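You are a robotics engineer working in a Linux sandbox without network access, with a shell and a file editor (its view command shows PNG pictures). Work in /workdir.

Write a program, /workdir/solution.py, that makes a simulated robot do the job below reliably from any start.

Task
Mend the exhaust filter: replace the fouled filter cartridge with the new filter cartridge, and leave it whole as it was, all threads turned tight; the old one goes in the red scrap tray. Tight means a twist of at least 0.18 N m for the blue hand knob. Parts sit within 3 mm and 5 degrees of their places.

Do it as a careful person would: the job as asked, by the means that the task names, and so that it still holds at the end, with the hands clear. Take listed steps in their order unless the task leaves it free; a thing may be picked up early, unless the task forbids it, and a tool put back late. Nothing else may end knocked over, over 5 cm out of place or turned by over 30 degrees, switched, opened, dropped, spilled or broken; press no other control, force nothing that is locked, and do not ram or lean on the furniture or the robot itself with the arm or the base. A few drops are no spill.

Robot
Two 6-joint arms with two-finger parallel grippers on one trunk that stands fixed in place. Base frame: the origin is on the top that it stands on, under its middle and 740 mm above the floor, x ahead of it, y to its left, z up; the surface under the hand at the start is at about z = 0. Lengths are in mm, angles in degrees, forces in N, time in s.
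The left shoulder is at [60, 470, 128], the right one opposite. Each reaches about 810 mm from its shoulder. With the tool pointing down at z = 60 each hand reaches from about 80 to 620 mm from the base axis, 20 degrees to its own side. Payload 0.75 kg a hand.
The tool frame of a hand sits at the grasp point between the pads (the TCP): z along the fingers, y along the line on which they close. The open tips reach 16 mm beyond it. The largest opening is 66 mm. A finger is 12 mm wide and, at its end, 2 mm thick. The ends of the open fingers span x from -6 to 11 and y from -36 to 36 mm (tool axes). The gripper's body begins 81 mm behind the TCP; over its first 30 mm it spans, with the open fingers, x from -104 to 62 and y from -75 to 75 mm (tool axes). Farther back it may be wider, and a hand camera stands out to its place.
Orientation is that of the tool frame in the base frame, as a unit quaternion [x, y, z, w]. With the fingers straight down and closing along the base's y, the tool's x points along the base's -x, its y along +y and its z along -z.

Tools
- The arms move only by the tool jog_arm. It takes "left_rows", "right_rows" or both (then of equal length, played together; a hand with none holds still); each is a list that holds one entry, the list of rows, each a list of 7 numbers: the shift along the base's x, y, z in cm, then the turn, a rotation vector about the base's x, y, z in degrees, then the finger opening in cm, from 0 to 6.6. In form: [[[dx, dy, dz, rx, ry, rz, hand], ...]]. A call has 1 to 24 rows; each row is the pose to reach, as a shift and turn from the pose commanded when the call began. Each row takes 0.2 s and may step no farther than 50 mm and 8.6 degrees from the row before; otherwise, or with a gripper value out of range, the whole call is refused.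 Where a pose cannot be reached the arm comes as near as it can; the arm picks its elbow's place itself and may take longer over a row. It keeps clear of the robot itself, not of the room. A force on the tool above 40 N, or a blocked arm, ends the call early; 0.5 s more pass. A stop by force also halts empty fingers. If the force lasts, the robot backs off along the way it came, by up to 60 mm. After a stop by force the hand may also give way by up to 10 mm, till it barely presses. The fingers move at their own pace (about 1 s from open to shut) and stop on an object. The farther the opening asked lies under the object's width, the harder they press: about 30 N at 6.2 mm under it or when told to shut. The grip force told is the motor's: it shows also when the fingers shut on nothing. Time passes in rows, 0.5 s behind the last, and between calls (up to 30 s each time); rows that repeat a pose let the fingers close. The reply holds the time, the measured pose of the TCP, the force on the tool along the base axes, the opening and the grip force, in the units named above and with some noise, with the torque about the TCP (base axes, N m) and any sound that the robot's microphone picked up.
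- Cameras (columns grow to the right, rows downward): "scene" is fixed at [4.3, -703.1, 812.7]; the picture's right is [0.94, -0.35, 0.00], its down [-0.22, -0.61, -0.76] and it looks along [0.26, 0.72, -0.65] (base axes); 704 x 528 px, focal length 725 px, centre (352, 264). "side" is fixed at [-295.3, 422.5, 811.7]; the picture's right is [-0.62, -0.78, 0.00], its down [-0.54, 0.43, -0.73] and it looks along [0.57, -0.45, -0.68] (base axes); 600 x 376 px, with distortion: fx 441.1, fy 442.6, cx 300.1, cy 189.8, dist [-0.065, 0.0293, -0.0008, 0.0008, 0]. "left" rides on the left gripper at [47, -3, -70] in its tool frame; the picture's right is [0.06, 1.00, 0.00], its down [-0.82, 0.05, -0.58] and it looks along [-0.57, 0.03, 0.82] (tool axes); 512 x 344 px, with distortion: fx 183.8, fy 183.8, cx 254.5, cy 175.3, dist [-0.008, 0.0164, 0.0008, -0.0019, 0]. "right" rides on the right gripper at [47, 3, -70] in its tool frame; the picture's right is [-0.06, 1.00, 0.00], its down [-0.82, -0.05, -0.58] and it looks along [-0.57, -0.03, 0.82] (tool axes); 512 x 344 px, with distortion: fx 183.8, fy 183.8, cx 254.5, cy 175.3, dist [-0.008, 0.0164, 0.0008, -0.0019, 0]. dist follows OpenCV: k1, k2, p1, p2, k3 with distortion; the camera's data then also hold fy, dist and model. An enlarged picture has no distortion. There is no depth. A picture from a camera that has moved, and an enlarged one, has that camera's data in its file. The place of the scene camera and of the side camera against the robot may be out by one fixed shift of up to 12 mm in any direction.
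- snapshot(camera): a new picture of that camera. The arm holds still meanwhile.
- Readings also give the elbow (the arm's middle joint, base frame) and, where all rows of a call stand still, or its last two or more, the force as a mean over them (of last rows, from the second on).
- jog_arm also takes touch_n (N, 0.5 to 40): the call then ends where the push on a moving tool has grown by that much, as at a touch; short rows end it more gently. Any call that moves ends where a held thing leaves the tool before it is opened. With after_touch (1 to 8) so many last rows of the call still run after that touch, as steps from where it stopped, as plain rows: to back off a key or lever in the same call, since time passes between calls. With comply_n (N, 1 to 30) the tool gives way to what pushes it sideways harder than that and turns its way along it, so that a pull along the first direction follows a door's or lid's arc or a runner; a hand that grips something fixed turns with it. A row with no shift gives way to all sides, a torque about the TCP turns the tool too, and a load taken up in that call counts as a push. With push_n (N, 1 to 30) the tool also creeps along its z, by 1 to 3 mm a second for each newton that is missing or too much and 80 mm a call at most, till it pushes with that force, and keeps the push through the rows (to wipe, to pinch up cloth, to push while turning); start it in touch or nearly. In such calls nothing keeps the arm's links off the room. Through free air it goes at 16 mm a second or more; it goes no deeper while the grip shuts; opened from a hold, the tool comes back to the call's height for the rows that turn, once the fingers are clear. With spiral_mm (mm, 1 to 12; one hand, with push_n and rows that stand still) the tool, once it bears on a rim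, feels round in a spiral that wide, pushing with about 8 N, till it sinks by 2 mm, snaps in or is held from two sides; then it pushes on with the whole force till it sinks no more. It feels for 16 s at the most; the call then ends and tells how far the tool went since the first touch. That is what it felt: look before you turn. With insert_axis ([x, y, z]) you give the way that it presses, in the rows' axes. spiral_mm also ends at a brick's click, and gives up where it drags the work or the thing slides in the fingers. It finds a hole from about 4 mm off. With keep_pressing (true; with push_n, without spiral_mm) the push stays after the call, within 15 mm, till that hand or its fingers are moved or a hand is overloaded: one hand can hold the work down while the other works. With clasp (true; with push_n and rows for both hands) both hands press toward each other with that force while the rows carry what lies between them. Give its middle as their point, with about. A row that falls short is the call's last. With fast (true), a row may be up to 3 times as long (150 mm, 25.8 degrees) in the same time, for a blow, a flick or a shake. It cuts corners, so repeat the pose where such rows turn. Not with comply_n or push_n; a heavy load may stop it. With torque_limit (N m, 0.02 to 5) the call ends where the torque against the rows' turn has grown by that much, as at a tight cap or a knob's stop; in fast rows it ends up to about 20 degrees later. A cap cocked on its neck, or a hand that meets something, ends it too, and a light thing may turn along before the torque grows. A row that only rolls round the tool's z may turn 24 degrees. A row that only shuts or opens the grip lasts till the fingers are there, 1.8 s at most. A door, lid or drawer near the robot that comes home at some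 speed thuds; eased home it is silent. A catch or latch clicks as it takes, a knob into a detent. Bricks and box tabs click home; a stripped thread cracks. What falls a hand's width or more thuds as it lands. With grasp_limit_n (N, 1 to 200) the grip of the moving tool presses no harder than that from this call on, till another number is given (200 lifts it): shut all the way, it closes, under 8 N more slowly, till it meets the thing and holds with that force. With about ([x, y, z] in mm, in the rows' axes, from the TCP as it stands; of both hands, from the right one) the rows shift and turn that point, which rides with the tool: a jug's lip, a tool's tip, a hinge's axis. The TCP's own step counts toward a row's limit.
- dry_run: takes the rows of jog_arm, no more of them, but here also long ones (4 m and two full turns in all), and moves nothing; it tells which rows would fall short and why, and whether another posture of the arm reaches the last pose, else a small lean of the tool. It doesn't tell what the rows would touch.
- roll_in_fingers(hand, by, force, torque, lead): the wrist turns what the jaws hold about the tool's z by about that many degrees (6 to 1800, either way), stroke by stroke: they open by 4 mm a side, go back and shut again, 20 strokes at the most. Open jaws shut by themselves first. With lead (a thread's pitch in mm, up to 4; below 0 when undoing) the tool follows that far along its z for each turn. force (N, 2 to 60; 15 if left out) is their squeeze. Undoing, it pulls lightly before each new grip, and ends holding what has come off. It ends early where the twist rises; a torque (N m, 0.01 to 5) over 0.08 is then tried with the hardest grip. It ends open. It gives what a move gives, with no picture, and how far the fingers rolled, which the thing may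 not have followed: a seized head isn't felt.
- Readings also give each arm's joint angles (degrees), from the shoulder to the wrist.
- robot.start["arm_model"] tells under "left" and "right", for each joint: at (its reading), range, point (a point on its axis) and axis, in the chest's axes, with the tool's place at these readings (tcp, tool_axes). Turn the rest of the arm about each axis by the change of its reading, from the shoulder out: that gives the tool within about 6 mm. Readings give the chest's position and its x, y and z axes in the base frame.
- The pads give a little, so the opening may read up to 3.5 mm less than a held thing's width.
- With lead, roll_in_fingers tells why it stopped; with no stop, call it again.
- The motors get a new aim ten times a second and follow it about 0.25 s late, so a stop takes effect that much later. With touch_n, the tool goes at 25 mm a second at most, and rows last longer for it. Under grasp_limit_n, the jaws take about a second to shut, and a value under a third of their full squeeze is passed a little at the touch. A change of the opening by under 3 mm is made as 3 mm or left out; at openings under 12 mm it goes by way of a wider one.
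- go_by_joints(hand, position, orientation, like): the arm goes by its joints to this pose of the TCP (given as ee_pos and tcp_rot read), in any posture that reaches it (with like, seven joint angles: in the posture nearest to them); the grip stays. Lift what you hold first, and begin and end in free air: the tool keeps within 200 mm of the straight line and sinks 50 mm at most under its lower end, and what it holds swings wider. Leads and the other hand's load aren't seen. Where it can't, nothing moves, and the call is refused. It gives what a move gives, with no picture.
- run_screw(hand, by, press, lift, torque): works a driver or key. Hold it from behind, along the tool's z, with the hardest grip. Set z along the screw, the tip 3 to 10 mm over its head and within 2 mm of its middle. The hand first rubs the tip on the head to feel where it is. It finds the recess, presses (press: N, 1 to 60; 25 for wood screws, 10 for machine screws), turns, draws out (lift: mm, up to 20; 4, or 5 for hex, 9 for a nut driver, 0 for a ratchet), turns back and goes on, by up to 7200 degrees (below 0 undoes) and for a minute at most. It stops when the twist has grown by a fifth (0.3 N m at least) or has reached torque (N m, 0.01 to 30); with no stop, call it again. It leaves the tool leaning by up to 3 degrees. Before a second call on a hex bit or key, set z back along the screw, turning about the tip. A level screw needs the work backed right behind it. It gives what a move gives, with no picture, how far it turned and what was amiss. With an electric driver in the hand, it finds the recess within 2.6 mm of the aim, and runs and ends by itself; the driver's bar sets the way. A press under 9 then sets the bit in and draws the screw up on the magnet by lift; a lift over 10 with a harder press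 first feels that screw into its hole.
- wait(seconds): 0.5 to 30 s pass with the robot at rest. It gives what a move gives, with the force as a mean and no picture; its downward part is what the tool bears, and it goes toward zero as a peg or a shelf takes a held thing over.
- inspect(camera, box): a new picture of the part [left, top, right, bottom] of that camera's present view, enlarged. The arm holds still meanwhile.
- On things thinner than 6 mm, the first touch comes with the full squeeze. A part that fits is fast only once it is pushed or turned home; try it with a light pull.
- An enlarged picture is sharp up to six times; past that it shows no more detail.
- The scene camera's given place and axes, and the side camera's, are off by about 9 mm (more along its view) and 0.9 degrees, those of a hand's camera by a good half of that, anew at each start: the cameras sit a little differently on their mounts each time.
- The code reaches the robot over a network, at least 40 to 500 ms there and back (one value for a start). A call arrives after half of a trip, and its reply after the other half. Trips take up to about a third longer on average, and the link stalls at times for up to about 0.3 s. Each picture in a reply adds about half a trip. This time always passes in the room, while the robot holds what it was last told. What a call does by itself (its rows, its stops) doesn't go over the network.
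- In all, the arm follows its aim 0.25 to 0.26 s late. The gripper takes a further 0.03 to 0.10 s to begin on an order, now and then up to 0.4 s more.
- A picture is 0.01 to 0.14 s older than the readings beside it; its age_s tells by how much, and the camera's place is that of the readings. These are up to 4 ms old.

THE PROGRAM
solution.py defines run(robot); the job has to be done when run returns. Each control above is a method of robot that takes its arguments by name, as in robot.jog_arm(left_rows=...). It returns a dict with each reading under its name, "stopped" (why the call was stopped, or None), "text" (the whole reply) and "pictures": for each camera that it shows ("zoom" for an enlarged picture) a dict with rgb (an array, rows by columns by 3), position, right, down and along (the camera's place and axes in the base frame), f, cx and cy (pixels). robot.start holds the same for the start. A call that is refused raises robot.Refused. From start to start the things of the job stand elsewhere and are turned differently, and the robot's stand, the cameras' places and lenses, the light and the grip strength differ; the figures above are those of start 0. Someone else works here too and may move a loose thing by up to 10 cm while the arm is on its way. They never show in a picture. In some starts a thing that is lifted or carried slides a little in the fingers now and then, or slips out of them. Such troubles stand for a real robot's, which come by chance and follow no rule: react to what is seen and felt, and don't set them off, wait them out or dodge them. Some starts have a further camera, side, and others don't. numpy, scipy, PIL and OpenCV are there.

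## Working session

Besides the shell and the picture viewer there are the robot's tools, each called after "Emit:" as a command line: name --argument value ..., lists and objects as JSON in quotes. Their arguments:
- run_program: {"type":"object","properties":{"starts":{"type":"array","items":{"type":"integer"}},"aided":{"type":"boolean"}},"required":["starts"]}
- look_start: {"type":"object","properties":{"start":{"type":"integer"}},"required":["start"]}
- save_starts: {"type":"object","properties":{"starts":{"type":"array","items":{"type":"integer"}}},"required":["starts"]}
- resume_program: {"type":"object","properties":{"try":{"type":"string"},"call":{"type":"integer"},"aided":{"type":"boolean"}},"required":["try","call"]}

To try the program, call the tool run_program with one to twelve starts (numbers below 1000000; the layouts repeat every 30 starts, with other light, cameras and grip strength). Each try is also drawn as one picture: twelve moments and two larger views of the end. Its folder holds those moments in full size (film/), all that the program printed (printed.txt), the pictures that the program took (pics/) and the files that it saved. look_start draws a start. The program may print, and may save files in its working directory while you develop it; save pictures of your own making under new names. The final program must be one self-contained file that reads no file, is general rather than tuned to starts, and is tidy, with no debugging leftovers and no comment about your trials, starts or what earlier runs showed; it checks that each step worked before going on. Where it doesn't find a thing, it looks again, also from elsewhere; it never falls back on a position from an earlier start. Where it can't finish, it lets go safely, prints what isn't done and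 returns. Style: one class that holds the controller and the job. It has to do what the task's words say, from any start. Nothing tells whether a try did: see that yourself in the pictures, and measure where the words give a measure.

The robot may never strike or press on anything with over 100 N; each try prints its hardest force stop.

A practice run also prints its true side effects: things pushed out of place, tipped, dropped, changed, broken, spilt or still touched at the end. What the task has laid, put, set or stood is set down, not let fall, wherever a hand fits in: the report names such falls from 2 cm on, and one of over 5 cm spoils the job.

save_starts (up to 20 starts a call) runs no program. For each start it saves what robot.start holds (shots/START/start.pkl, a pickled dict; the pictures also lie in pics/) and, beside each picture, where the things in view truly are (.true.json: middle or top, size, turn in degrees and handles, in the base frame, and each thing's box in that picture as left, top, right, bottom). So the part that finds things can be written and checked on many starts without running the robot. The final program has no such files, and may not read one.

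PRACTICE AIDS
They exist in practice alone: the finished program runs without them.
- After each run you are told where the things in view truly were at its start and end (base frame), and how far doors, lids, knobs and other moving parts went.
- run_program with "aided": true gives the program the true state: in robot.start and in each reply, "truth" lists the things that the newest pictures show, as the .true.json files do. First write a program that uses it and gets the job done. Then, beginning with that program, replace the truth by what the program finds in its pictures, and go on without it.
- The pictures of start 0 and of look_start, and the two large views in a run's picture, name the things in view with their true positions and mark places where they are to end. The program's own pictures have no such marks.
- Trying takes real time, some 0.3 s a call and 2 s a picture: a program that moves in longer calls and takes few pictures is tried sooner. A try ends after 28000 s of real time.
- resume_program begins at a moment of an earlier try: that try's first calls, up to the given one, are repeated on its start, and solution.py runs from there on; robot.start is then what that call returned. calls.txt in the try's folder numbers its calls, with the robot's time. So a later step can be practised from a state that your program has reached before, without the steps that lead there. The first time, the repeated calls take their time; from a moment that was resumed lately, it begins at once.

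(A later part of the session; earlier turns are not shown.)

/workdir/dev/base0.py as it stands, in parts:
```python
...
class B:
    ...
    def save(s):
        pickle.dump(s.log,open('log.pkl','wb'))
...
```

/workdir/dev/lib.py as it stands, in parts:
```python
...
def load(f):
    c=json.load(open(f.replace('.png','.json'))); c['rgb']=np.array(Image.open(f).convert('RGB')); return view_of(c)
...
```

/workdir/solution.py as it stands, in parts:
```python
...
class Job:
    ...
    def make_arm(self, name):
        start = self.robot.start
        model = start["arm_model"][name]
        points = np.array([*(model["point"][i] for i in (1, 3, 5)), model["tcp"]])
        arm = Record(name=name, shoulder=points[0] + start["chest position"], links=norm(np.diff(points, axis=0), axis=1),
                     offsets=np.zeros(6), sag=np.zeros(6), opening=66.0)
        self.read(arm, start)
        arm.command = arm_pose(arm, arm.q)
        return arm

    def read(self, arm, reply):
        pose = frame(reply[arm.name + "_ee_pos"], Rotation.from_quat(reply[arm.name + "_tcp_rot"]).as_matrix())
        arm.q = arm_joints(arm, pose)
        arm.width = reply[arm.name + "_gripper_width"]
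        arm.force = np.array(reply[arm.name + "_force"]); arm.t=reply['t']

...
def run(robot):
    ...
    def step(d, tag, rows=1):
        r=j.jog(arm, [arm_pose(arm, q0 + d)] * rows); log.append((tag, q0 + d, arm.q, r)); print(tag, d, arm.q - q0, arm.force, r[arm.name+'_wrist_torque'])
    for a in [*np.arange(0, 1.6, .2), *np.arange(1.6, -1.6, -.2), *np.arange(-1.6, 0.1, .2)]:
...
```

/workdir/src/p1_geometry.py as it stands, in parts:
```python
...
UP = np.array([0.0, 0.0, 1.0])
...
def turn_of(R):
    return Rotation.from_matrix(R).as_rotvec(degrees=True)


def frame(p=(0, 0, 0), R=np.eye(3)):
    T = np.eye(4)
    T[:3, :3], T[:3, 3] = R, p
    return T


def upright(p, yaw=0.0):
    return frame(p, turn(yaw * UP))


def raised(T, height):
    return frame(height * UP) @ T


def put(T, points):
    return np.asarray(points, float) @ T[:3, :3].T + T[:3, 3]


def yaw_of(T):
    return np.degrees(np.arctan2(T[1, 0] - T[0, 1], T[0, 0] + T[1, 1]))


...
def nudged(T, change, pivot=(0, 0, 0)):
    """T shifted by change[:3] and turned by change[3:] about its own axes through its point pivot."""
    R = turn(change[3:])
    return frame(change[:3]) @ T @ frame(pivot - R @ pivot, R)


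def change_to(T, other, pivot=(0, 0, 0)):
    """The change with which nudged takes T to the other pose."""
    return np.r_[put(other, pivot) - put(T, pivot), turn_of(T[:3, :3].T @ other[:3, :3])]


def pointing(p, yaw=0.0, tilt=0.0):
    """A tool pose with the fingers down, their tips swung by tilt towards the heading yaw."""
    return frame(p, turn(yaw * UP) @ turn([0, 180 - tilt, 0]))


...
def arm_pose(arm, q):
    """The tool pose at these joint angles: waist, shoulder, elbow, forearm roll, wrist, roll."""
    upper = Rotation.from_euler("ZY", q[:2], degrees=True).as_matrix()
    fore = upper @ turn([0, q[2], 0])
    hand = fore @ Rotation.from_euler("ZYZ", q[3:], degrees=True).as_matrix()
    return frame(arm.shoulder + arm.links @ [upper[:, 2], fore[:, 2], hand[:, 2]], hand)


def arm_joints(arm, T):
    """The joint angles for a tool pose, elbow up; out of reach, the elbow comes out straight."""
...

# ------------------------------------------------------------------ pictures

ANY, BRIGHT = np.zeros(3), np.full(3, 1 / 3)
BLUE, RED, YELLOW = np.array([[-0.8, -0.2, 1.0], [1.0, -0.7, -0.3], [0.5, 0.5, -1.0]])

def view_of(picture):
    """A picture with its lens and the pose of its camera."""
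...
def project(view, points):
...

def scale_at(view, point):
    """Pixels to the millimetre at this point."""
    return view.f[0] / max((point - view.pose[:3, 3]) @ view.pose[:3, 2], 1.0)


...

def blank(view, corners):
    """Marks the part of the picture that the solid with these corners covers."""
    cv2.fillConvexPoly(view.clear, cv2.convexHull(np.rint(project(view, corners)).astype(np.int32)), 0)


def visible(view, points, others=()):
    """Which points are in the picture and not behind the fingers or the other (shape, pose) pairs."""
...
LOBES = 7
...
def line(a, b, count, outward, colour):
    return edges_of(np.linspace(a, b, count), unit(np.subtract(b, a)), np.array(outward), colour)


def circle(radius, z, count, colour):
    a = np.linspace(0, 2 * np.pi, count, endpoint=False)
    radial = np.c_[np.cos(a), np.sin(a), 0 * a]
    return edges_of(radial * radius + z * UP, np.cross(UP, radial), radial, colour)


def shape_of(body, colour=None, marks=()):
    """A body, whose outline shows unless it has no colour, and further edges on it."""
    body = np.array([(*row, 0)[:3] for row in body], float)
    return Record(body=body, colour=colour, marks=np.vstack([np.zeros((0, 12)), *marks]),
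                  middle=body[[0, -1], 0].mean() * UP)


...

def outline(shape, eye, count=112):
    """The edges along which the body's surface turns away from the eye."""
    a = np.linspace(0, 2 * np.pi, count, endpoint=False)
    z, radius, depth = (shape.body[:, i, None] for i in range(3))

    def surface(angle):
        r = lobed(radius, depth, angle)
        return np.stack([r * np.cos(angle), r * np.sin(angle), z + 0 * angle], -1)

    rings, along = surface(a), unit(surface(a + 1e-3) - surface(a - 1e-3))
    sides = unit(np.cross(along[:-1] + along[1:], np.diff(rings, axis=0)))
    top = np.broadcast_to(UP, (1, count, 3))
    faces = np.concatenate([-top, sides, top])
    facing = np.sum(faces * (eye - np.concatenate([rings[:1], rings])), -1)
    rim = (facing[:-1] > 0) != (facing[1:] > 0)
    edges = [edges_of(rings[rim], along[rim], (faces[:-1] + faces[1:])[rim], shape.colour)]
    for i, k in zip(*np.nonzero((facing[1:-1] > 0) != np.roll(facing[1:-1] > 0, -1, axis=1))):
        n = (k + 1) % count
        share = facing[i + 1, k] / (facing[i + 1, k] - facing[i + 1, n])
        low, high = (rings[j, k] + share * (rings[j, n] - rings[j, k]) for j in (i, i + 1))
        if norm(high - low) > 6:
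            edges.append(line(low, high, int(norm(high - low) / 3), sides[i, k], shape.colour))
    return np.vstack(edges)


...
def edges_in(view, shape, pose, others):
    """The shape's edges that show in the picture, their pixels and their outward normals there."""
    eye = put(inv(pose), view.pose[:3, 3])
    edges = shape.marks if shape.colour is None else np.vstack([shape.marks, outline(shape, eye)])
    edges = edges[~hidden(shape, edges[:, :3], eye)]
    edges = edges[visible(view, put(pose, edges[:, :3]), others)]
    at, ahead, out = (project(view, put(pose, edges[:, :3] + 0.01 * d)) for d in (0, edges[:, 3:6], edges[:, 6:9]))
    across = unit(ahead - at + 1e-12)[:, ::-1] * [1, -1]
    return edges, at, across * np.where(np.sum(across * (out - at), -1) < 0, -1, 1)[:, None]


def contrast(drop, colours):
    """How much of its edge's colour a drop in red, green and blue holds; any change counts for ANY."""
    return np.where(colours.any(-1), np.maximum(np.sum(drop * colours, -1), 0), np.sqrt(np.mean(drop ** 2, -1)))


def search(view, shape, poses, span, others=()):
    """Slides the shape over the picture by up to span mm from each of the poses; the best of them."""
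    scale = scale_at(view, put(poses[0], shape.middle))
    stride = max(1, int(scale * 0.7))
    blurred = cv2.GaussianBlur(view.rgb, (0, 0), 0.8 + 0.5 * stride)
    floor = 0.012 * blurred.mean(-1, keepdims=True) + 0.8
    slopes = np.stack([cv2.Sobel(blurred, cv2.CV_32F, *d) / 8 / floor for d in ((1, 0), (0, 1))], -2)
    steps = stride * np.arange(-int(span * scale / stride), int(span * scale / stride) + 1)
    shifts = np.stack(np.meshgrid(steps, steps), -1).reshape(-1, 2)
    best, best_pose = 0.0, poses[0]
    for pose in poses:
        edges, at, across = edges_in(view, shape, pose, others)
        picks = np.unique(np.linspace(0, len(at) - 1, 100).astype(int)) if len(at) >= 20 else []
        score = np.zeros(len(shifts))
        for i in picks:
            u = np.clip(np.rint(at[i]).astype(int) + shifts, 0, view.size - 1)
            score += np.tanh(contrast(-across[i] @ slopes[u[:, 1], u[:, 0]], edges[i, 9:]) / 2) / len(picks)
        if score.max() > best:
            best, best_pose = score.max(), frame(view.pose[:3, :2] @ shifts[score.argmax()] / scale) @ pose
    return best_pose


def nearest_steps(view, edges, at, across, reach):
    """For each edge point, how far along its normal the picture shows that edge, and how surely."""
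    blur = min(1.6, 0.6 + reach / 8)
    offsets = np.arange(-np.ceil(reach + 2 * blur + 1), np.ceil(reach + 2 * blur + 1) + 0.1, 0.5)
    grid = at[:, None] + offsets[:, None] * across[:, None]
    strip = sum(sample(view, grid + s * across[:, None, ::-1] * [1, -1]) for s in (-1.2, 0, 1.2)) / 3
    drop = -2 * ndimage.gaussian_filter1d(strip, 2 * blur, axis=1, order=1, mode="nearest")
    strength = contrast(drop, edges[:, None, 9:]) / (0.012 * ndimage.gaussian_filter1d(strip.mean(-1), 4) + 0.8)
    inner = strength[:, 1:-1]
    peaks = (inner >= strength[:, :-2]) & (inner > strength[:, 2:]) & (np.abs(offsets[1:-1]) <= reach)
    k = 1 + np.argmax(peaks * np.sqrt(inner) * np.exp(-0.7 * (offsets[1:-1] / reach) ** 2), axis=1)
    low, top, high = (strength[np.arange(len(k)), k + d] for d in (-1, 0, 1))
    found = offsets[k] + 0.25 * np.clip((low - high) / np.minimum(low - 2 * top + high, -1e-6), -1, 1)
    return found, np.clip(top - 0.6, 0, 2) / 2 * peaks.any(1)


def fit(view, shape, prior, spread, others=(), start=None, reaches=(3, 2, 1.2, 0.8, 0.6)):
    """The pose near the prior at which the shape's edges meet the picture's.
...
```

View /workdir/v/a.png

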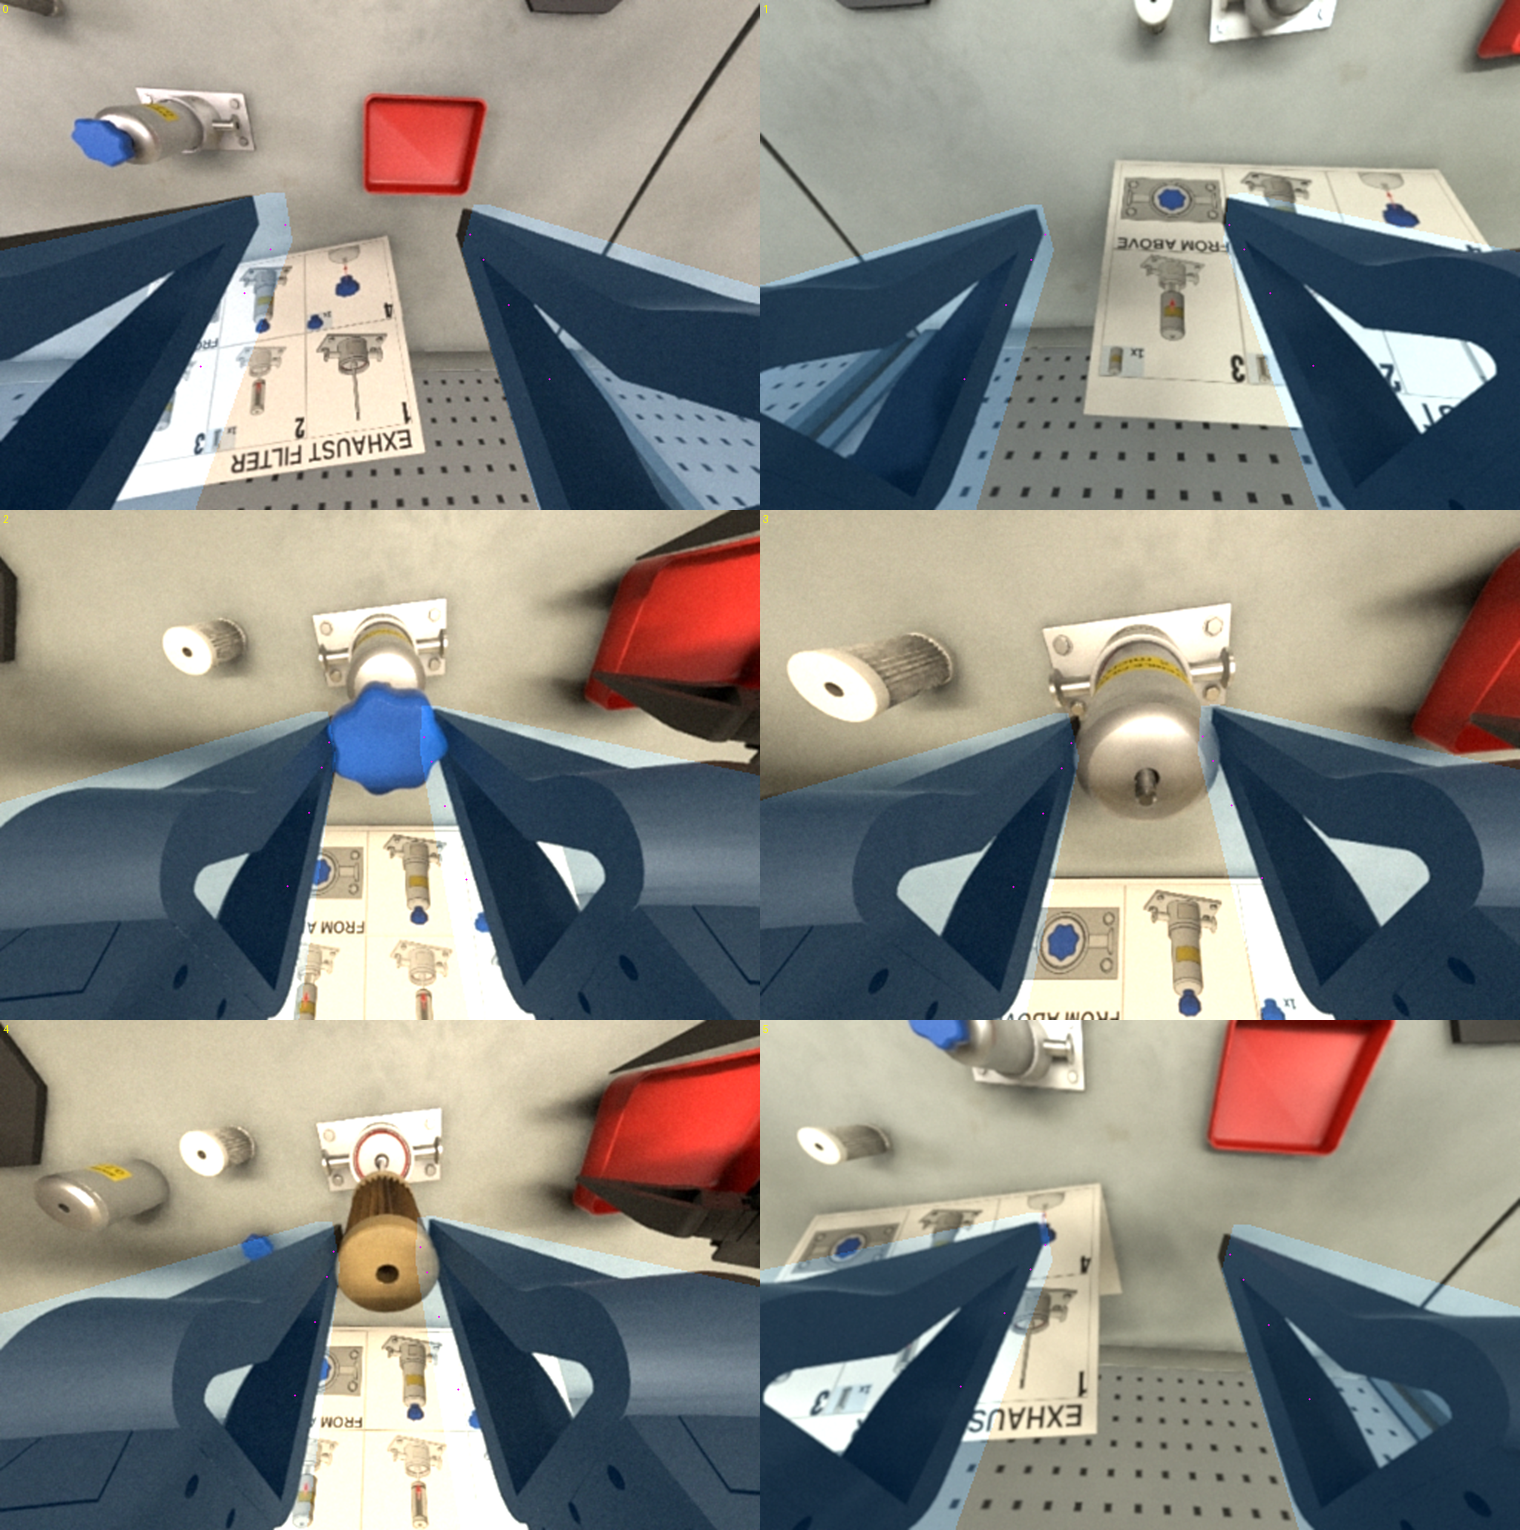

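```bash
cd /workdir; python3 - <<'E'
import pickle
s=pickle.load(open('shots/0/start.pkl','rb'))
print(s['arm_model']['left']['range'], s['arm_model']['left']['at'], s.keys())
s=open('src/p1_geometry.py').read()
s=s.replace('''def outline(shape, eye, count=112):
    """The edges along which the body's surface turns away from the eye."""
''','''def outline(shape, eye):
    """The edges along which the body's surface turns away from the eye."""
    count = LOBES * int(np.clip(shape.body[:, 1].max(), 4, 16))
''')
s=s.replace('''def shape_of(body, colour=None, marks=()):
    """A body, whose outline shows unless it has no colour, and further edges on it."""''','''def shape_of(body, colour=ANY, marks=()):
    """A body, the colour of its outline, and further edges that go with it."""''')
s=s.replace('''    edges = shape.marks if shape.colour is None else np.vstack([shape.marks, outline(shape, eye)])
''','''    edges = np.vstack([shape.marks, outline(shape, eye)])
''')
a=s.index('def search('); b=s.index('def nearest_steps')
s=s[:a]+'''def search(view, shape, poses, span, others=()):
    """Slides the shape over the picture by up to span mm from each pose; the outcomes, best first."""
    scale = scale_at(view, put(poses[len(poses) // 2], shape.middle))
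    stride = max(1, int(scale * 0.7))
    blurred = cv2.GaussianBlur(view.rgb, (0, 0), 0.5 + 0.6 * stride)
    floor = 0.012 * blurred.mean(-1, keepdims=True) + 0.8
    slopes = np.stack([cv2.Sobel(blurred, cv2.CV_32F, *d) / 8 / floor for d in ((1, 0), (0, 1))], -2)
    outcomes = []
    for pose in poses:
        edges, at, across = edges_in(view, shape, pose, others)
        if len(at) < 30:
            continue
        middle = put(pose, shape.middle)
        count = int(span * scale_at(view, middle) / stride) + 1
        shifts = stride * np.mgrid[-count:count + 1, -count:count + 1].reshape(2, -1).T
        score = np.zeros(len(shifts))
        for i in np.linspace(0, len(at) - 1, 100).astype(int):
            u = np.clip(np.rint(at[i]).astype(int) + shifts, 0, view.size - 1)
            score += np.tanh(contrast(-across[i] @ slopes[u[:, 1], u[:, 0]], edges[i, 9:]) / 2) / 100
        moved = point_at(view, project(view, middle) + shifts[score.argmax()], middle[2])
        outcomes.append(Record(score=score.max(), pose=frame(moved - middle) @ pose))
    return sorted(outcomes, key=lambda outcome: -outcome.score)


'''+s[b:]
s=s.replace('''def scale_at(view, point):''','''def point_at(view, pixel, height):
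    """The point at this height that the pixel shows."""
    flat = cv2.undistortPoints(((pixel - view.centre) / view.f).reshape(1, 1, 2), np.eye(3), view.dist)
    ray = view.pose[:3, :3] @ np.append(flat, 1)
    return view.pose[:3, 3] + ray * (height - view.pose[2, 3]) / min(ray[2], -0.05)


def scale_at(view, point):''')
s=s.replace('''def blank(view, corners):''','''def tint(rgb, colour):
    """How strongly pixels lean to this colour, whatever their brightness."""
    return rgb @ colour / (rgb.mean(-1) + 15)


def blank(view, corners):''')
s=s.replace('''

# ------------------------------------------------------------------ pictures
''','''

def reach_margin(arm, T):
    """By how many degrees the joints keep inside the range in which the arm is steady."""
    q = arm_joints(arm, T)
    return min(*(q - [-170, -60, 22, -120, 20, -168]), *([170, 90, 140, 120, 122, 168] - q))


def eased(length):
    """Shares of a way that is this many full steps long, starting and ending gently."""
    steps = [0.35, 0.7, *[1] * int(np.ceil(length - 2.3)), 0.7, 0.4, 0.15] if length > 1 else \\
        [0.6, 0.3, 0.1] if length > 0.3 else [1]
    return np.cumsum(steps) / np.sum(steps)


# ------------------------------------------------------------------ pictures
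''')
open('src/p1_geometry.py','w').write(s)
E
cat > src/p2_parts.py <<'E'


# ------------------------------------------------------------------ the things of the job

SEAT, RIM, ROD_TIP, KNOB_SEAT = 46.0, 52.0, 148.5, 138.0


def plate_edges(x=33.33, y=61.5, z=6.0):
    """The top edges of the filter's foot plate, but for where the pipes cross them."""
    sides = [line((s * x, 2 - y, z), (s * x, y - 2, z), 60, (s, 0, 0), BRIGHT) for s in (-1, 1)]
    ends = [line((t * 17, s * y, z), (t * (x - 2), s * y, z), 10, (0, s, 0), BRIGHT)
            for s in (-1, 1) for t in (-1, 1)]
    return sides + ends


BASE = shape_of([(56, 3), (ROD_TIP - 0.7, 3), (ROD_TIP, 2.3)], ANY, [*plate_edges(), circle(21.5, SEAT, 60, -RED)])
CUP = shape_of([(6, 30), (SEAT - 1, 30)])
KNOB = shape_of([(0, 9), (12.29, 9), (12.3, 16.63, 2.47), (13.67, 18, 2.47), (23.63, 18, 2.47),
                 (25, 16.63, 2.47)], BLUE)
DOME = shape_of([(0, 24), (82, 24), (87, 22.6), (90.5, 18), (92, 4)], ANY, [circle(3.75, 92, 40, -BRIGHT)])
CARTRIDGE = shape_of([(0, 16.5), (8, 16.5), (8.1, 15.8), (65.9, 15.8), (66, 16.5), (73.4, 16.5), (74, 15.9)],
                     ANY, [circle(3.75, 74, 40, -BRIGHT)])


def finger_corners(side, opening, margin=0):
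    """Corners of the solid that holds one finger with its links, in the tool frame."""
    return [(x, side * (opening / 2 + y), z) for z, back, front, thick in ((17, -7, 11, 4), (-60, -22, 22, 65))
            for x in (back - margin / 2, front + margin / 2) for y in (-margin, thick + margin)]


def hand_points(opening):
    """Points on the fingers, the camera and the body of a gripper, in the tool frame."""
    fingers = [(x * (8 + 0.18 * d), y * (opening / 2 + 3 + 0.45 * d), 16 - d)
               for d in range(0, 90, 12) for x in (-1, 1) for y in (-1, 1)]
    camera = [(x, y, -66) for x in (35, 72) for y in (-25, 0, 25)]
    body = [(x, y, -81) for x in np.linspace(-104, 75, 8) for y in np.linspace(-75, 75, 7)]
    return np.array(fingers + camera + body)


# ------------------------------------------------------------------ maps of the table

CELL = 4.0
TABLE = np.stack(np.meshgrid(np.arange(-140, 680, CELL), np.arange(-600, 600, CELL), 0.0, indexing="ij"), -1)[:, :, 0]


def distances_from(point):
    return norm(TABLE[..., :2] - point[:2], axis=-1)


def top_view(view, mask, height=0.0):
    """A mask of the picture laid out over the table's cells, as it would lie at this height."""
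    points = TABLE + height * UP
    pixels = project(view, points).astype(np.float32)
    return (cv2.remap(mask.astype(np.uint8), pixels, None, cv2.INTER_NEAREST) > 0) & visible(view, points)


def bare_pixels(view):
    """The pixels that show plain table, and those that show the black of the robot."""
    logs = np.log(cv2.GaussianBlur(view.rgb, (0, 0), 1.3) + 12)
    light = logs.mean(-1, keepdims=True)
    layers = np.dstack([light, 3 * (logs - light)])
    slope = norm(np.dstack([cv2.Sobel(layers, cv2.CV_32F, *d) / 8 for d in ((1, 0), (0, 1))]), axis=-1)
    clear = view.clear > 0
    smooth = clear & (slope < max(0.016, 2.8 * np.percentile(slope[clear], 30)))
    usual = np.median(layers[smooth], axis=0)
    black = ndimage.binary_opening(layers[..., 0] < usual[0] - 0.75, iterations=3)
    labels, _ = ndimage.label(ndimage.binary_opening(smooth & ~black, iterations=2))
    wide = np.bincount(labels.ravel()) > 0.035 * clear.sum()
    grey = norm(layers[..., 1:] - usual[1:], axis=-1) < 0.3
    return (labels > 0) & wide[labels] & grey, ndimage.binary_dilation(black, iterations=4)


def clutter_heights(taken):
    """Heights to allow for over the cells that something unknown covers; wide things may be tall."""
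    depth = ndimage.distance_transform_edt(taken) * CELL
    return np.where(ndimage.binary_dilation(depth > 25, iterations=6), np.minimum(2.2 * depth + 20, 275), 0)


def clearance_field(heights):
    """For each cell and each level above it, the distance to the nearest thing."""
    return ndimage.distance_transform_edt(np.arange(0, 340, 8.0) >= heights[..., None], sampling=(CELL, CELL, 8))


def clearance(field, points):
    index = (points - TABLE[0, 0]) / (CELL, CELL, 8)
    return ndimage.map_coordinates(field, index.T, order=1, mode="nearest").min()
E
cat > src/p4_job.py <<'E'


# ------------------------------------------------------------------ the job

PLAY = np.array([0.1, 0.68, 0.42, 0.18, 0.18, 0.15])    # how far each joint's aim leads before it moves
OFFSET_SPREAD = np.array([1.5, 1.5, 1.5, 2.0, 2.0, 2.0])
MOUNT_SPREAD = np.array([3.5, 3.5, 3.5, 0.6, 0.6, 0.6])
OPEN, GRIP_FORCE, TRAVEL_HEIGHT = 66.0, 25, 210.0


class FilterJob:
    """Steers both arms by their hand cameras and changes the cartridge."""

    def __init__(self, robot):
        self.robot = robot
        self.arms = [self.make_arm("left", 1), self.make_arm("right", -1)]
        self.knob = self.make_part("knob", KNOB, hold=22, width=34, seat=KNOB_SEAT)
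        self.dome = self.make_part("dome", DOME, hold=64, width=47, seat=SEAT)
        self.old = self.make_part("fouled cartridge", CARTRIDGE, hold=60, width=32, seat=SEAT)
        self.new = self.make_part("new cartridge", CARTRIDGE, hold=60, width=32, seat=SEAT)
        self.parts = [self.knob, self.dome, self.old, self.new]
        self.base = self.tray = None
        self.sightings = []
        self.bare = np.zeros(TABLE.shape[:2], bool)
        self.clutter = np.zeros(TABLE.shape[:2])

    def make_arm(self, name, side):
        start = self.robot.start
        model = start["arm_model"][name]
        points = np.array([*(model["point"][i] for i in (1, 3, 5)), model["tcp"]])
        return Record(name=name, side=side, shoulder=points[0] + start["chest position"],
                      links=norm(np.diff(points, axis=0), axis=1), offsets=np.zeros(6), sag=np.zeros(6),
                      opening=OPEN, held=None)

    @staticmethod
    def make_part(name, shape, hold, width, seat):
        """hold is the height above its foot at which it is taken, seat the height of its place."""
        return Record(name=name, shape=shape, hold=hold, width=width, seat=seat, pose=None)

    # -------------------------------------------------------------- moving

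    def wake(self):
        """Learns where the arms stand and where their cameras are said to sit."""
        self.read(self.robot.wait(seconds=0.5))
        for arm in self.arms:
            arm.command = arm_pose(arm, arm.q)
            arm.lens = view_of(self.robot.snapshot(camera=arm.name)["pictures"][arm.name])
            arm.mount = arm.nominal_mount = inv(arm.command) @ arm.lens.pose

    def read(self, reply):
        for arm in self.arms:
            R = Rotation.from_quat(reply[arm.name + "_tcp_rot"]).as_matrix()
            arm.q = arm_joints(arm, frame(reply[arm.name + "_ee_pos"], R))
            arm.width = reply[arm.name + "_gripper_width"]
            arm.force = np.array(reply[arm.name + "_force"])
            arm.torque = np.array(reply[arm.name + "_wrist_torque"])

    @staticmethod
    def tool(arm):
        """Where the tool truly is."""
        return arm_pose(arm, arm.q + arm.offsets)

    def jog(self, arm, aims, **options):
        """Sends the motors through these poses; False if the call was stopped on the way."""
        begin = arm.command
        rows = [[*(T[:3, 3] - begin[:3, 3]) / 10, *turn_of(T[:3, :3] @ begin[:3, :3].T), arm.opening / 10]
                for T in aims]
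        reply = self.robot.jog_arm(**{arm.name + "_rows": [np.round(rows, 4).tolist()]}, **options)
        self.read(reply)
        arm.command = arm_pose(arm, arm.q + arm.sag) if reply["stopped"] else aims[-1]
        return not reply["stopped"]

    def follow(self, arm, path, **options):
        """Takes the tool through these poses, each joint's aim leading by its play."""
        lead = arm_joints(arm, arm.command) - arm.q
        slack = np.clip((lead - arm.sag) / PLAY, -1, 1)
        arm.sag = np.clip(lead - slack * PLAY, -1.5, 1.5)
        q, aims = arm.q, []
        for goal in [arm_joints(arm, T) - arm.offsets for T in path]:
            slack = np.clip(slack + (goal - q) / 0.06, -1, 1)
            aims.append(arm_pose(arm, goal + arm.sag + slack * PLAY))
            q = goal
        return all(self.jog(arm, chunk, **options) for chunk in np.array_split(aims, -(-len(aims) // 22)))

    def slide(self, arm, goal, pace=14, **options):
        """Moves the tool straight to the goal, by up to pace mm a row."""
        begin = self.tool(arm)
        way = change_to(begin, goal)
        shares = eased(max(norm(way[:3]) / pace, norm(way[3:]) / 5))
        return self.follow(arm, [nudged(begin, share * way) for share in shares], **options)

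    def settle(self, arm, goal, point=(0, 0, 0), across=1.0, along=2.5, tries=6, pace=14):
        """Moves to the goal and corrects till this point of the tool frame is near enough to it."""
        self.slide(arm, goal, pace)
        for _ in range(tries):
            miss = change_to(goal, self.tool(arm), point)
            if norm(miss[:2]) < across and abs(miss[2]) < along and norm(miss[3:5]) < max(0.7, across / 2):
                return True
            short = arm_joints(arm, goal) - arm.offsets - arm.q
            begun = arm.q
            self.slide(arm, goal)
            stuck = (np.abs(arm.q - begun) < 0.4 * np.abs(short)) & (np.abs(short) > 0.12)
            arm.sag = arm.sag + 0.6 * stuck * np.clip(short, -0.5, 0.5)
        return False

    def travel(self, arm, goal):
        """Moves up, over everything on the table, and down to the goal."""
        self.rest(self.arms[arm is self.arms[0]])
        self.swing(arm, goal)

    def swing(self, arm, goal):
        height = self.safe_height(arm)
        if self.tool(arm)[2, 3] < height - 12:
            self.slide(arm, raised(self.tool(arm), height - self.tool(arm)[2, 3]), 20)
        begin, end = self.tool(arm), raised(goal, max(0, height - goal[2, 3]))
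        first, last = arm_joints(arm, begin), arm_joints(arm, end)
        samples = [arm_pose(arm, q) for q in np.linspace(first, last, 9)]
        steps = np.array([change_to(a, b) for a, b in zip(samples, samples[1:])])
        length = 8 * max(norm(steps[:, :3], axis=1).max() / 30, norm(steps[:, 3:], axis=1).max() / 6.5)
        path = [(arm_pose(arm, first + s * (last - first)), begin[2, 3] + s * (end[2, 3] - begin[2, 3]))
                for s in eased(length)]
        self.follow(arm, [raised(T, max(0, z - T[2, 3])) for T, z in path])
        if goal[2, 3] < height:
            self.slide(arm, goal, 20)

    @staticmethod
    def safe_height(arm):
        return max(TRAVEL_HEIGHT, ROD_TIP + 16 + arm.held.hold) if arm.held else TRAVEL_HEIGHT

    def rest(self, arm):
        home = pointing([230, 400 * arm.side, 310])
        if norm(self.tool(arm)[:3, 3] - home[:3, 3]) > 50:
            self.swing(arm, home)

    def set_fingers(self, arm, opening, force=GRIP_FORCE):
        arm.opening = opening
        self.jog(arm, [arm.command] * 2, grasp_limit_n=force)

    def roll(self, arm, angle, pace=22, **options):
        """Turns the last joint alone; False if the call was stopped on the way."""
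        angles = np.linspace(0, angle, int(np.ceil(abs(angle) / pace)) + 1)[1:]
        axis = arm.command[:3, 2]
        rows = [[0, 0, 0, *axis * a, arm.opening / 10] for a in angles]
        begun = arm.q[5]
        reply = self.robot.jog_arm(**{arm.name + "_rows": [np.round(rows, 4).tolist()]}, **options)
        self.read(reply)
        arm.command = arm.command @ upright((0, 0, 0), arm.q[5] - begun if reply["stopped"] else angle)
        return not reply["stopped"]

    # -------------------------------------------------------------- looking

    def look(self, arm, points=None):
        """A picture from the arm's camera, enlarged round these points if any are given."""
        if points is None:
            view = view_of(self.robot.snapshot(camera=arm.name)["pictures"][arm.name])
        else:
            arm.lens.pose = self.tool(arm) @ arm.mount
            pixels, size = project(arm.lens, points), arm.lens.size
            box = size * np.clip(np.max(np.ptp(pixels, axis=0) / size), 1 / 5, 1)
            corner = np.clip((pixels.min(0) + pixels.max(0) - box) / 2, 0, size - box)
            reply = self.robot.inspect(camera=arm.name, box=np.rint([*corner, *corner + box]).astype(int).tolist())
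            view = view_of(reply["pictures"]["zoom"])
        view.arm, view.q = arm, arm_joints(arm, view.pose @ inv(arm.nominal_mount))
        arm.q = view.q
        view.pose = self.camera_of(view)
        if not arm.held:
            for side in (-1, 1):
                blank(view, put(self.tool(arm), finger_corners(side, arm.width, 6)))
        return view

    @staticmethod
    def camera_of(view):
        return arm_pose(view.arm, view.q + view.arm.offsets) @ view.arm.mount

    def look_at(self, arm, shape, pose, margin):
        """A picture enlarged round a shape, with this many mm to spare."""
        rings = [circle(radius + margin, z, 12, ANY)[:, :3] for z, radius, _ in shape.body]
        marks = shape.marks[:, :3] + margin * shape.marks[:, 6:9]
        return self.look(arm, put(pose, np.vstack([*rings, marks])))

    def pose_of(self, part):
        holder = next((arm for arm in self.arms if arm.held is part), None)
        return self.tool(holder) @ holder.grip if holder else part.pose

    def hiders(self, subject):
        """The (shape, pose) pairs that may stand between a camera and the subject."""
        known = [(part.shape, self.pose_of(part)) for part in self.parts
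                 if part is not subject and part.pose is not None]
        return known + [(CUP, self.base)] if self.base is not None else known

    @staticmethod
    def match(view, shape, prior, span, spread, others=(), yaws=(0,)):
        """Searches for the shape within span mm of the prior and at these turns, and fits it."""
        found = search(view, shape, [prior @ upright((0, 0, 0), yaw) for yaw in yaws], span, others)
        if not found:
            return Record(pose=prior, support=0.0)
        return fit(view, shape, found[0].pose, spread, others)

    def sight(self, arm, part, span=10, spread=(4, 4, 2, 1, 1, 20)):
        """Looks at a part where it is thought to be; its fitted pose, or None if it isn't there."""
        prior = self.pose_of(part)
        view = self.look_at(arm, part.shape, prior, span + 3)
        yaws = np.arange(0, 360 / LOBES, 9) if part is self.knob else (0,)
        seen = self.match(view, part.shape, prior, span, spread, self.hiders(part), yaws)
        return seen.pose if seen.support > 0.55 else None

    # -------------------------------------------------------------- getting to know the place

    def survey(self):
        views = []
        for arm in self.arms:
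            for x in (320, 200, 80):
                self.travel(arm, pointing([x, 190 * arm.side, 320]))
                views.append(self.look(arm))
        self.find_filter(views)
        self.map_table(views)
        self.views = views

    def knob_places(self, views):
        """Where blue spots of the knob's size would lie if they were the filter's knob, likeliest first."""
        spots = []
        for view in views:
            blue = (tint(cv2.GaussianBlur(view.rgb, (0, 0), 0.8), BLUE) > 0.55).astype(np.uint8)
            _, _, stats, centres = cv2.connectedComponentsWithStats(blue)
            for area, centre in zip(stats[1:, cv2.CC_STAT_AREA], centres[1:]):
                place = point_at(view, centre, KNOB_SEAT + 18)
                size = area / (np.pi * (17 * scale_at(view, place)) ** 2)
                if 0.5 < size < 2 and 80 < place[0] < 450 and abs(place[1]) < 350:
                    spots.append(place * (1, 1, 0))
        places = []
        while spots:
            near = max((norm(np.array(spots) - spot, axis=1) < 35 for spot in spots), key=np.sum)
            places.append(np.mean(np.array(spots)[near], axis=0))
            spots = list(np.array(spots)[~near])
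        return places

    def watch_poses(self, arm, place):
        """Poses that point the tool at the filter's middle, at three rolls."""
        heading = np.degrees(np.arctan2(*(place - arm.shoulder)[1::-1]))
        for tilt in range(0, 55, 5):
            pose = pointing(place + 70 * UP, heading, tilt) @ frame([0, 0, -170 / np.cos(np.radians(tilt))])
            if reach_margin(arm, pose) > 5:
                break
        return [pose @ upright((0, 0, 0), roll) for roll in arm.side * np.array([-60, 50, 160])]

    def find_filter(self, views):
        """Finds the filter and, from its look in many pictures, how the arms' readings are out."""
        for place in self.knob_places(views):
            self.place_filter(upright(place))
            near = min(self.arms, key=lambda arm: norm(place - arm.shoulder))
            self.travel(near, self.watch_poses(near, place)[0])
            if self.sight_filter(self.look_at(near, BASE, self.base, 35), np.arange(-90, 90, 5)):
                break
        else:
            raise RuntimeError("the filter was not found")
        for arm in sorted(self.arms, key=lambda arm: arm is not near):
            for pose in self.watch_poses(arm, self.base[:3, 3])[arm is near:]:
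                self.travel(arm, pose)
                self.sight_filter(self.look_at(arm, BASE, self.base, 30))
        for view in views:
            self.sight_filter(view)

    def place_filter(self, base):
        self.base = base
        for part in (self.knob, self.dome, self.old):
            part.pose = raised(base, part.seat)

    def sight_filter(self, view, yaws=(-6, -3, 0, 3, 6)):
        """Fits the shut filter's knob and plate in the view and takes them into the calibration."""
        view.pose = self.camera_of(view)
        lobes = np.arange(0, 360 / LOBES, 9)
        knobs = [self.match(view, KNOB, raised(self.knob.pose, rise), 30, (8, 8, 8, 3, 3, 20), yaws=lobes)
                 for rise in (-12, 0, 12)]
        knob = max(knobs, key=lambda seen: seen.support)
        if knob.support < 0.6:
            return False
        under = frame(put(knob.pose, KNOB.middle) - put(self.knob.pose, KNOB.middle))
        others = [(shape, under @ pose) for shape, pose in self.hiders(None)]
        plate = self.match(view, BASE, under @ self.base, 16, (8, 8, 8, 3, 3, 4), others, yaws)
        if plate.support < 0.6:
            return False
        if not self.sightings:
            self.base = upright(self.base[:3, 3], yaw_of(plate.pose))
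        for seen, shape, seat, loose in ((knob, KNOB, KNOB_SEAT, 1e4), (plate, BASE, 0, 0)):
            doubt = inv(seen.weight + 1e-4 * np.eye(6)) + np.diag([0.09, 0.09, 0.25, *[0.02 + loose] * 3])
            self.sightings.append(Record(view=view, pose=inv(view.pose) @ seen.pose, seat=seat, pivot=shape.middle,
                                         whiten=np.linalg.cholesky(inv(doubt)).T))
        self.calibrate()
        return True

    def calibrate(self):
        """Solves for the joints' offsets, the cameras' mounts and the filter's place."""
        spread = np.tile(np.r_[OFFSET_SPREAD, MOUNT_SPREAD], 2)

        def misses(x):
            for arm, own in zip(self.arms, x[3:].reshape(2, 12)):
                arm.offsets, arm.mount = own[:6], nudged(arm.nominal_mount, own[6:])
            self.place_filter(upright([*x[:2], 0], x[2]))
            rows = [s.whiten @ change_to(self.camera_of(s.view) @ s.pose, raised(self.base, s.seat), s.pivot)
                    for s in self.sightings]
            return np.concatenate([*(row / (1 + row @ row / 16) ** 0.25 for row in rows), x[3:] / spread])

        guess = [self.base[:2, 3], [yaw_of(self.base)]]
        for arm in self.arms:
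            guess += [arm.offsets, change_to(arm.nominal_mount, arm.mount)]
        self.last = misses(least_squares(misses, np.concatenate(guess), diff_step=None, method="lm", max_nfev=400).x)

    def map_table(self, views):
        """Works out which cells of the table are bare, and where the tray and tall things stand."""
        bare, taken = np.zeros((2, *TABLE.shape[:2]))
        for view in views:
            view.pose = self.camera_of(view)
            plain, black = bare_pixels(view)
            for shape, pose in self.hiders(None):
                black |= self.cover(view, shape, pose)
            bare += top_view(view, plain)
            taken += top_view(view, ~plain & ~black)
        self.bare = bare > 2 * taken
        self.taken = taken > bare

    @staticmethod
    def cover(view, shape, pose):
        rings = np.vstack([circle(radius + 6, z, 12, ANY)[:, :3] for z, radius, _ in shape.body])
        mask = np.zeros(view.clear.shape, np.uint8)
        cv2.fillConvexPoly(mask, cv2.convexHull(np.rint(project(view, put(pose, rings))).astype(np.int32)), 1)
        return mask > 0
E
cat > src/d1.py <<'E'


import pickle, time
from PIL import Image
np.set_printoptions(precision=2, suppress=True, linewidth=170)


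def overlay(v, fits, s=1):
    im = cv2.resize(np.clip(v.rgb + (v.clear[..., None] == 0) * np.array([0, 15, 30]), 0, 255).astype(np.uint8), None, fx=s, fy=s, interpolation=cv2.INTER_CUBIC)
    for f in fits:
        for p, g in zip((f[0] + .5) * s, f[1]):
            cv2.circle(im, (int(p[0]), int(p[1])), 0 if s == 1 else 1, (0, 255, 0) if g else (255, 0, 0), -1)
    return im


class Dev(FilterJob):
    count = 0
    t = 0

    def read(self, reply):
        super().read(reply)
        self.t = reply['t']; self.reply = reply
        if reply['stopped']: print('   stop %.0f:' % self.t, reply['stopped'][:110])

    def look(self, arm, points=None):
        v = super().look(arm, points)
        self.count += 1; v.number = self.count; v.fits = []
        return v

    def match(self, view, shape, prior, *a, **k):
        r = super().match(view, shape, prior, *a, **k)
        name = [n for n in ('KNOB', 'BASE', 'DOME', 'CARTRIDGE') if globals()[n] is shape][0]
        if hasattr(r, 'points'):
            view.fits.append((project(view, put(r.pose, r.points)), r.good))
            Image.fromarray(overlay(view, view.fits[-2:])).save('o%03d.jpg' % view.number, quality=92)
        self.matched = '  v%d %s sup %.2f d %s' % (view.number, name, r.support, change_to(prior, r.pose, shape.middle))
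        if self.verbose: print(self.matched)
        return r

    verbose = False

    def sight_filter(self, view, *a):
        ok = super().sight_filter(view, *a)
        print('sight', view.arm.name, ok, self.matched, 'base', self.base[:2, 3], '%.1f' % yaw_of(self.base))
        return ok

    def dump(self, name='state.pkl'):
        robot, self.robot = self.robot, None
        pickle.dump(self.__dict__, open(name, 'wb'))
        self.robot = robot
E
cat > src/r1.py <<'E'


def run(robot):
    j = Dev(robot)
    j.wake()
    try:
        j.survey()
    finally:
        j.dump()
    for a in j.arms: print(a.name, a.offsets, change_to(a.nominal_mount, a.mount))
    print('t', j.t, 'res', norm(j.last[:-24].reshape(-1, 6), axis=1))
E
cat > build.sh <<'E'
#!/bin/bash
cd /workdir/src; cat p1_geometry.py p2_parts.py p4_job.py "$@" > ../solution.py; python3 -m py_compile ../solution.py
E
chmod +x build.sh; ./build.sh d1.py r1.py
```

```text
[[-175.0, 175.0], [-104.0, 70.0], [0.0, 0.0], [2.0, 178.0], [-175.0, 175.0], [-105.0, 126.0], [-175.0, 175.0]] [48.94, -2.93, 0.0, 71.59, -0.01, 112.13, 48.73] dict_keys(['stopped', 'text', 't', 'left_ee_pos', 'left_tcp_rot', 'left_force', 'left_wrist_torque', 'left_gripper_width', 'left_grip_force', 'left_joint angles', 'left_elbow', 'right_ee_pos', 'right_tcp_rot', 'right_force', 'right_wrist_torque', 'right_gripper_width', 'right_grip_force', 'right_joint angles', 'right_elbow', 'chest position', 'chest axes', 'pictures', 'arm_model'])
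```

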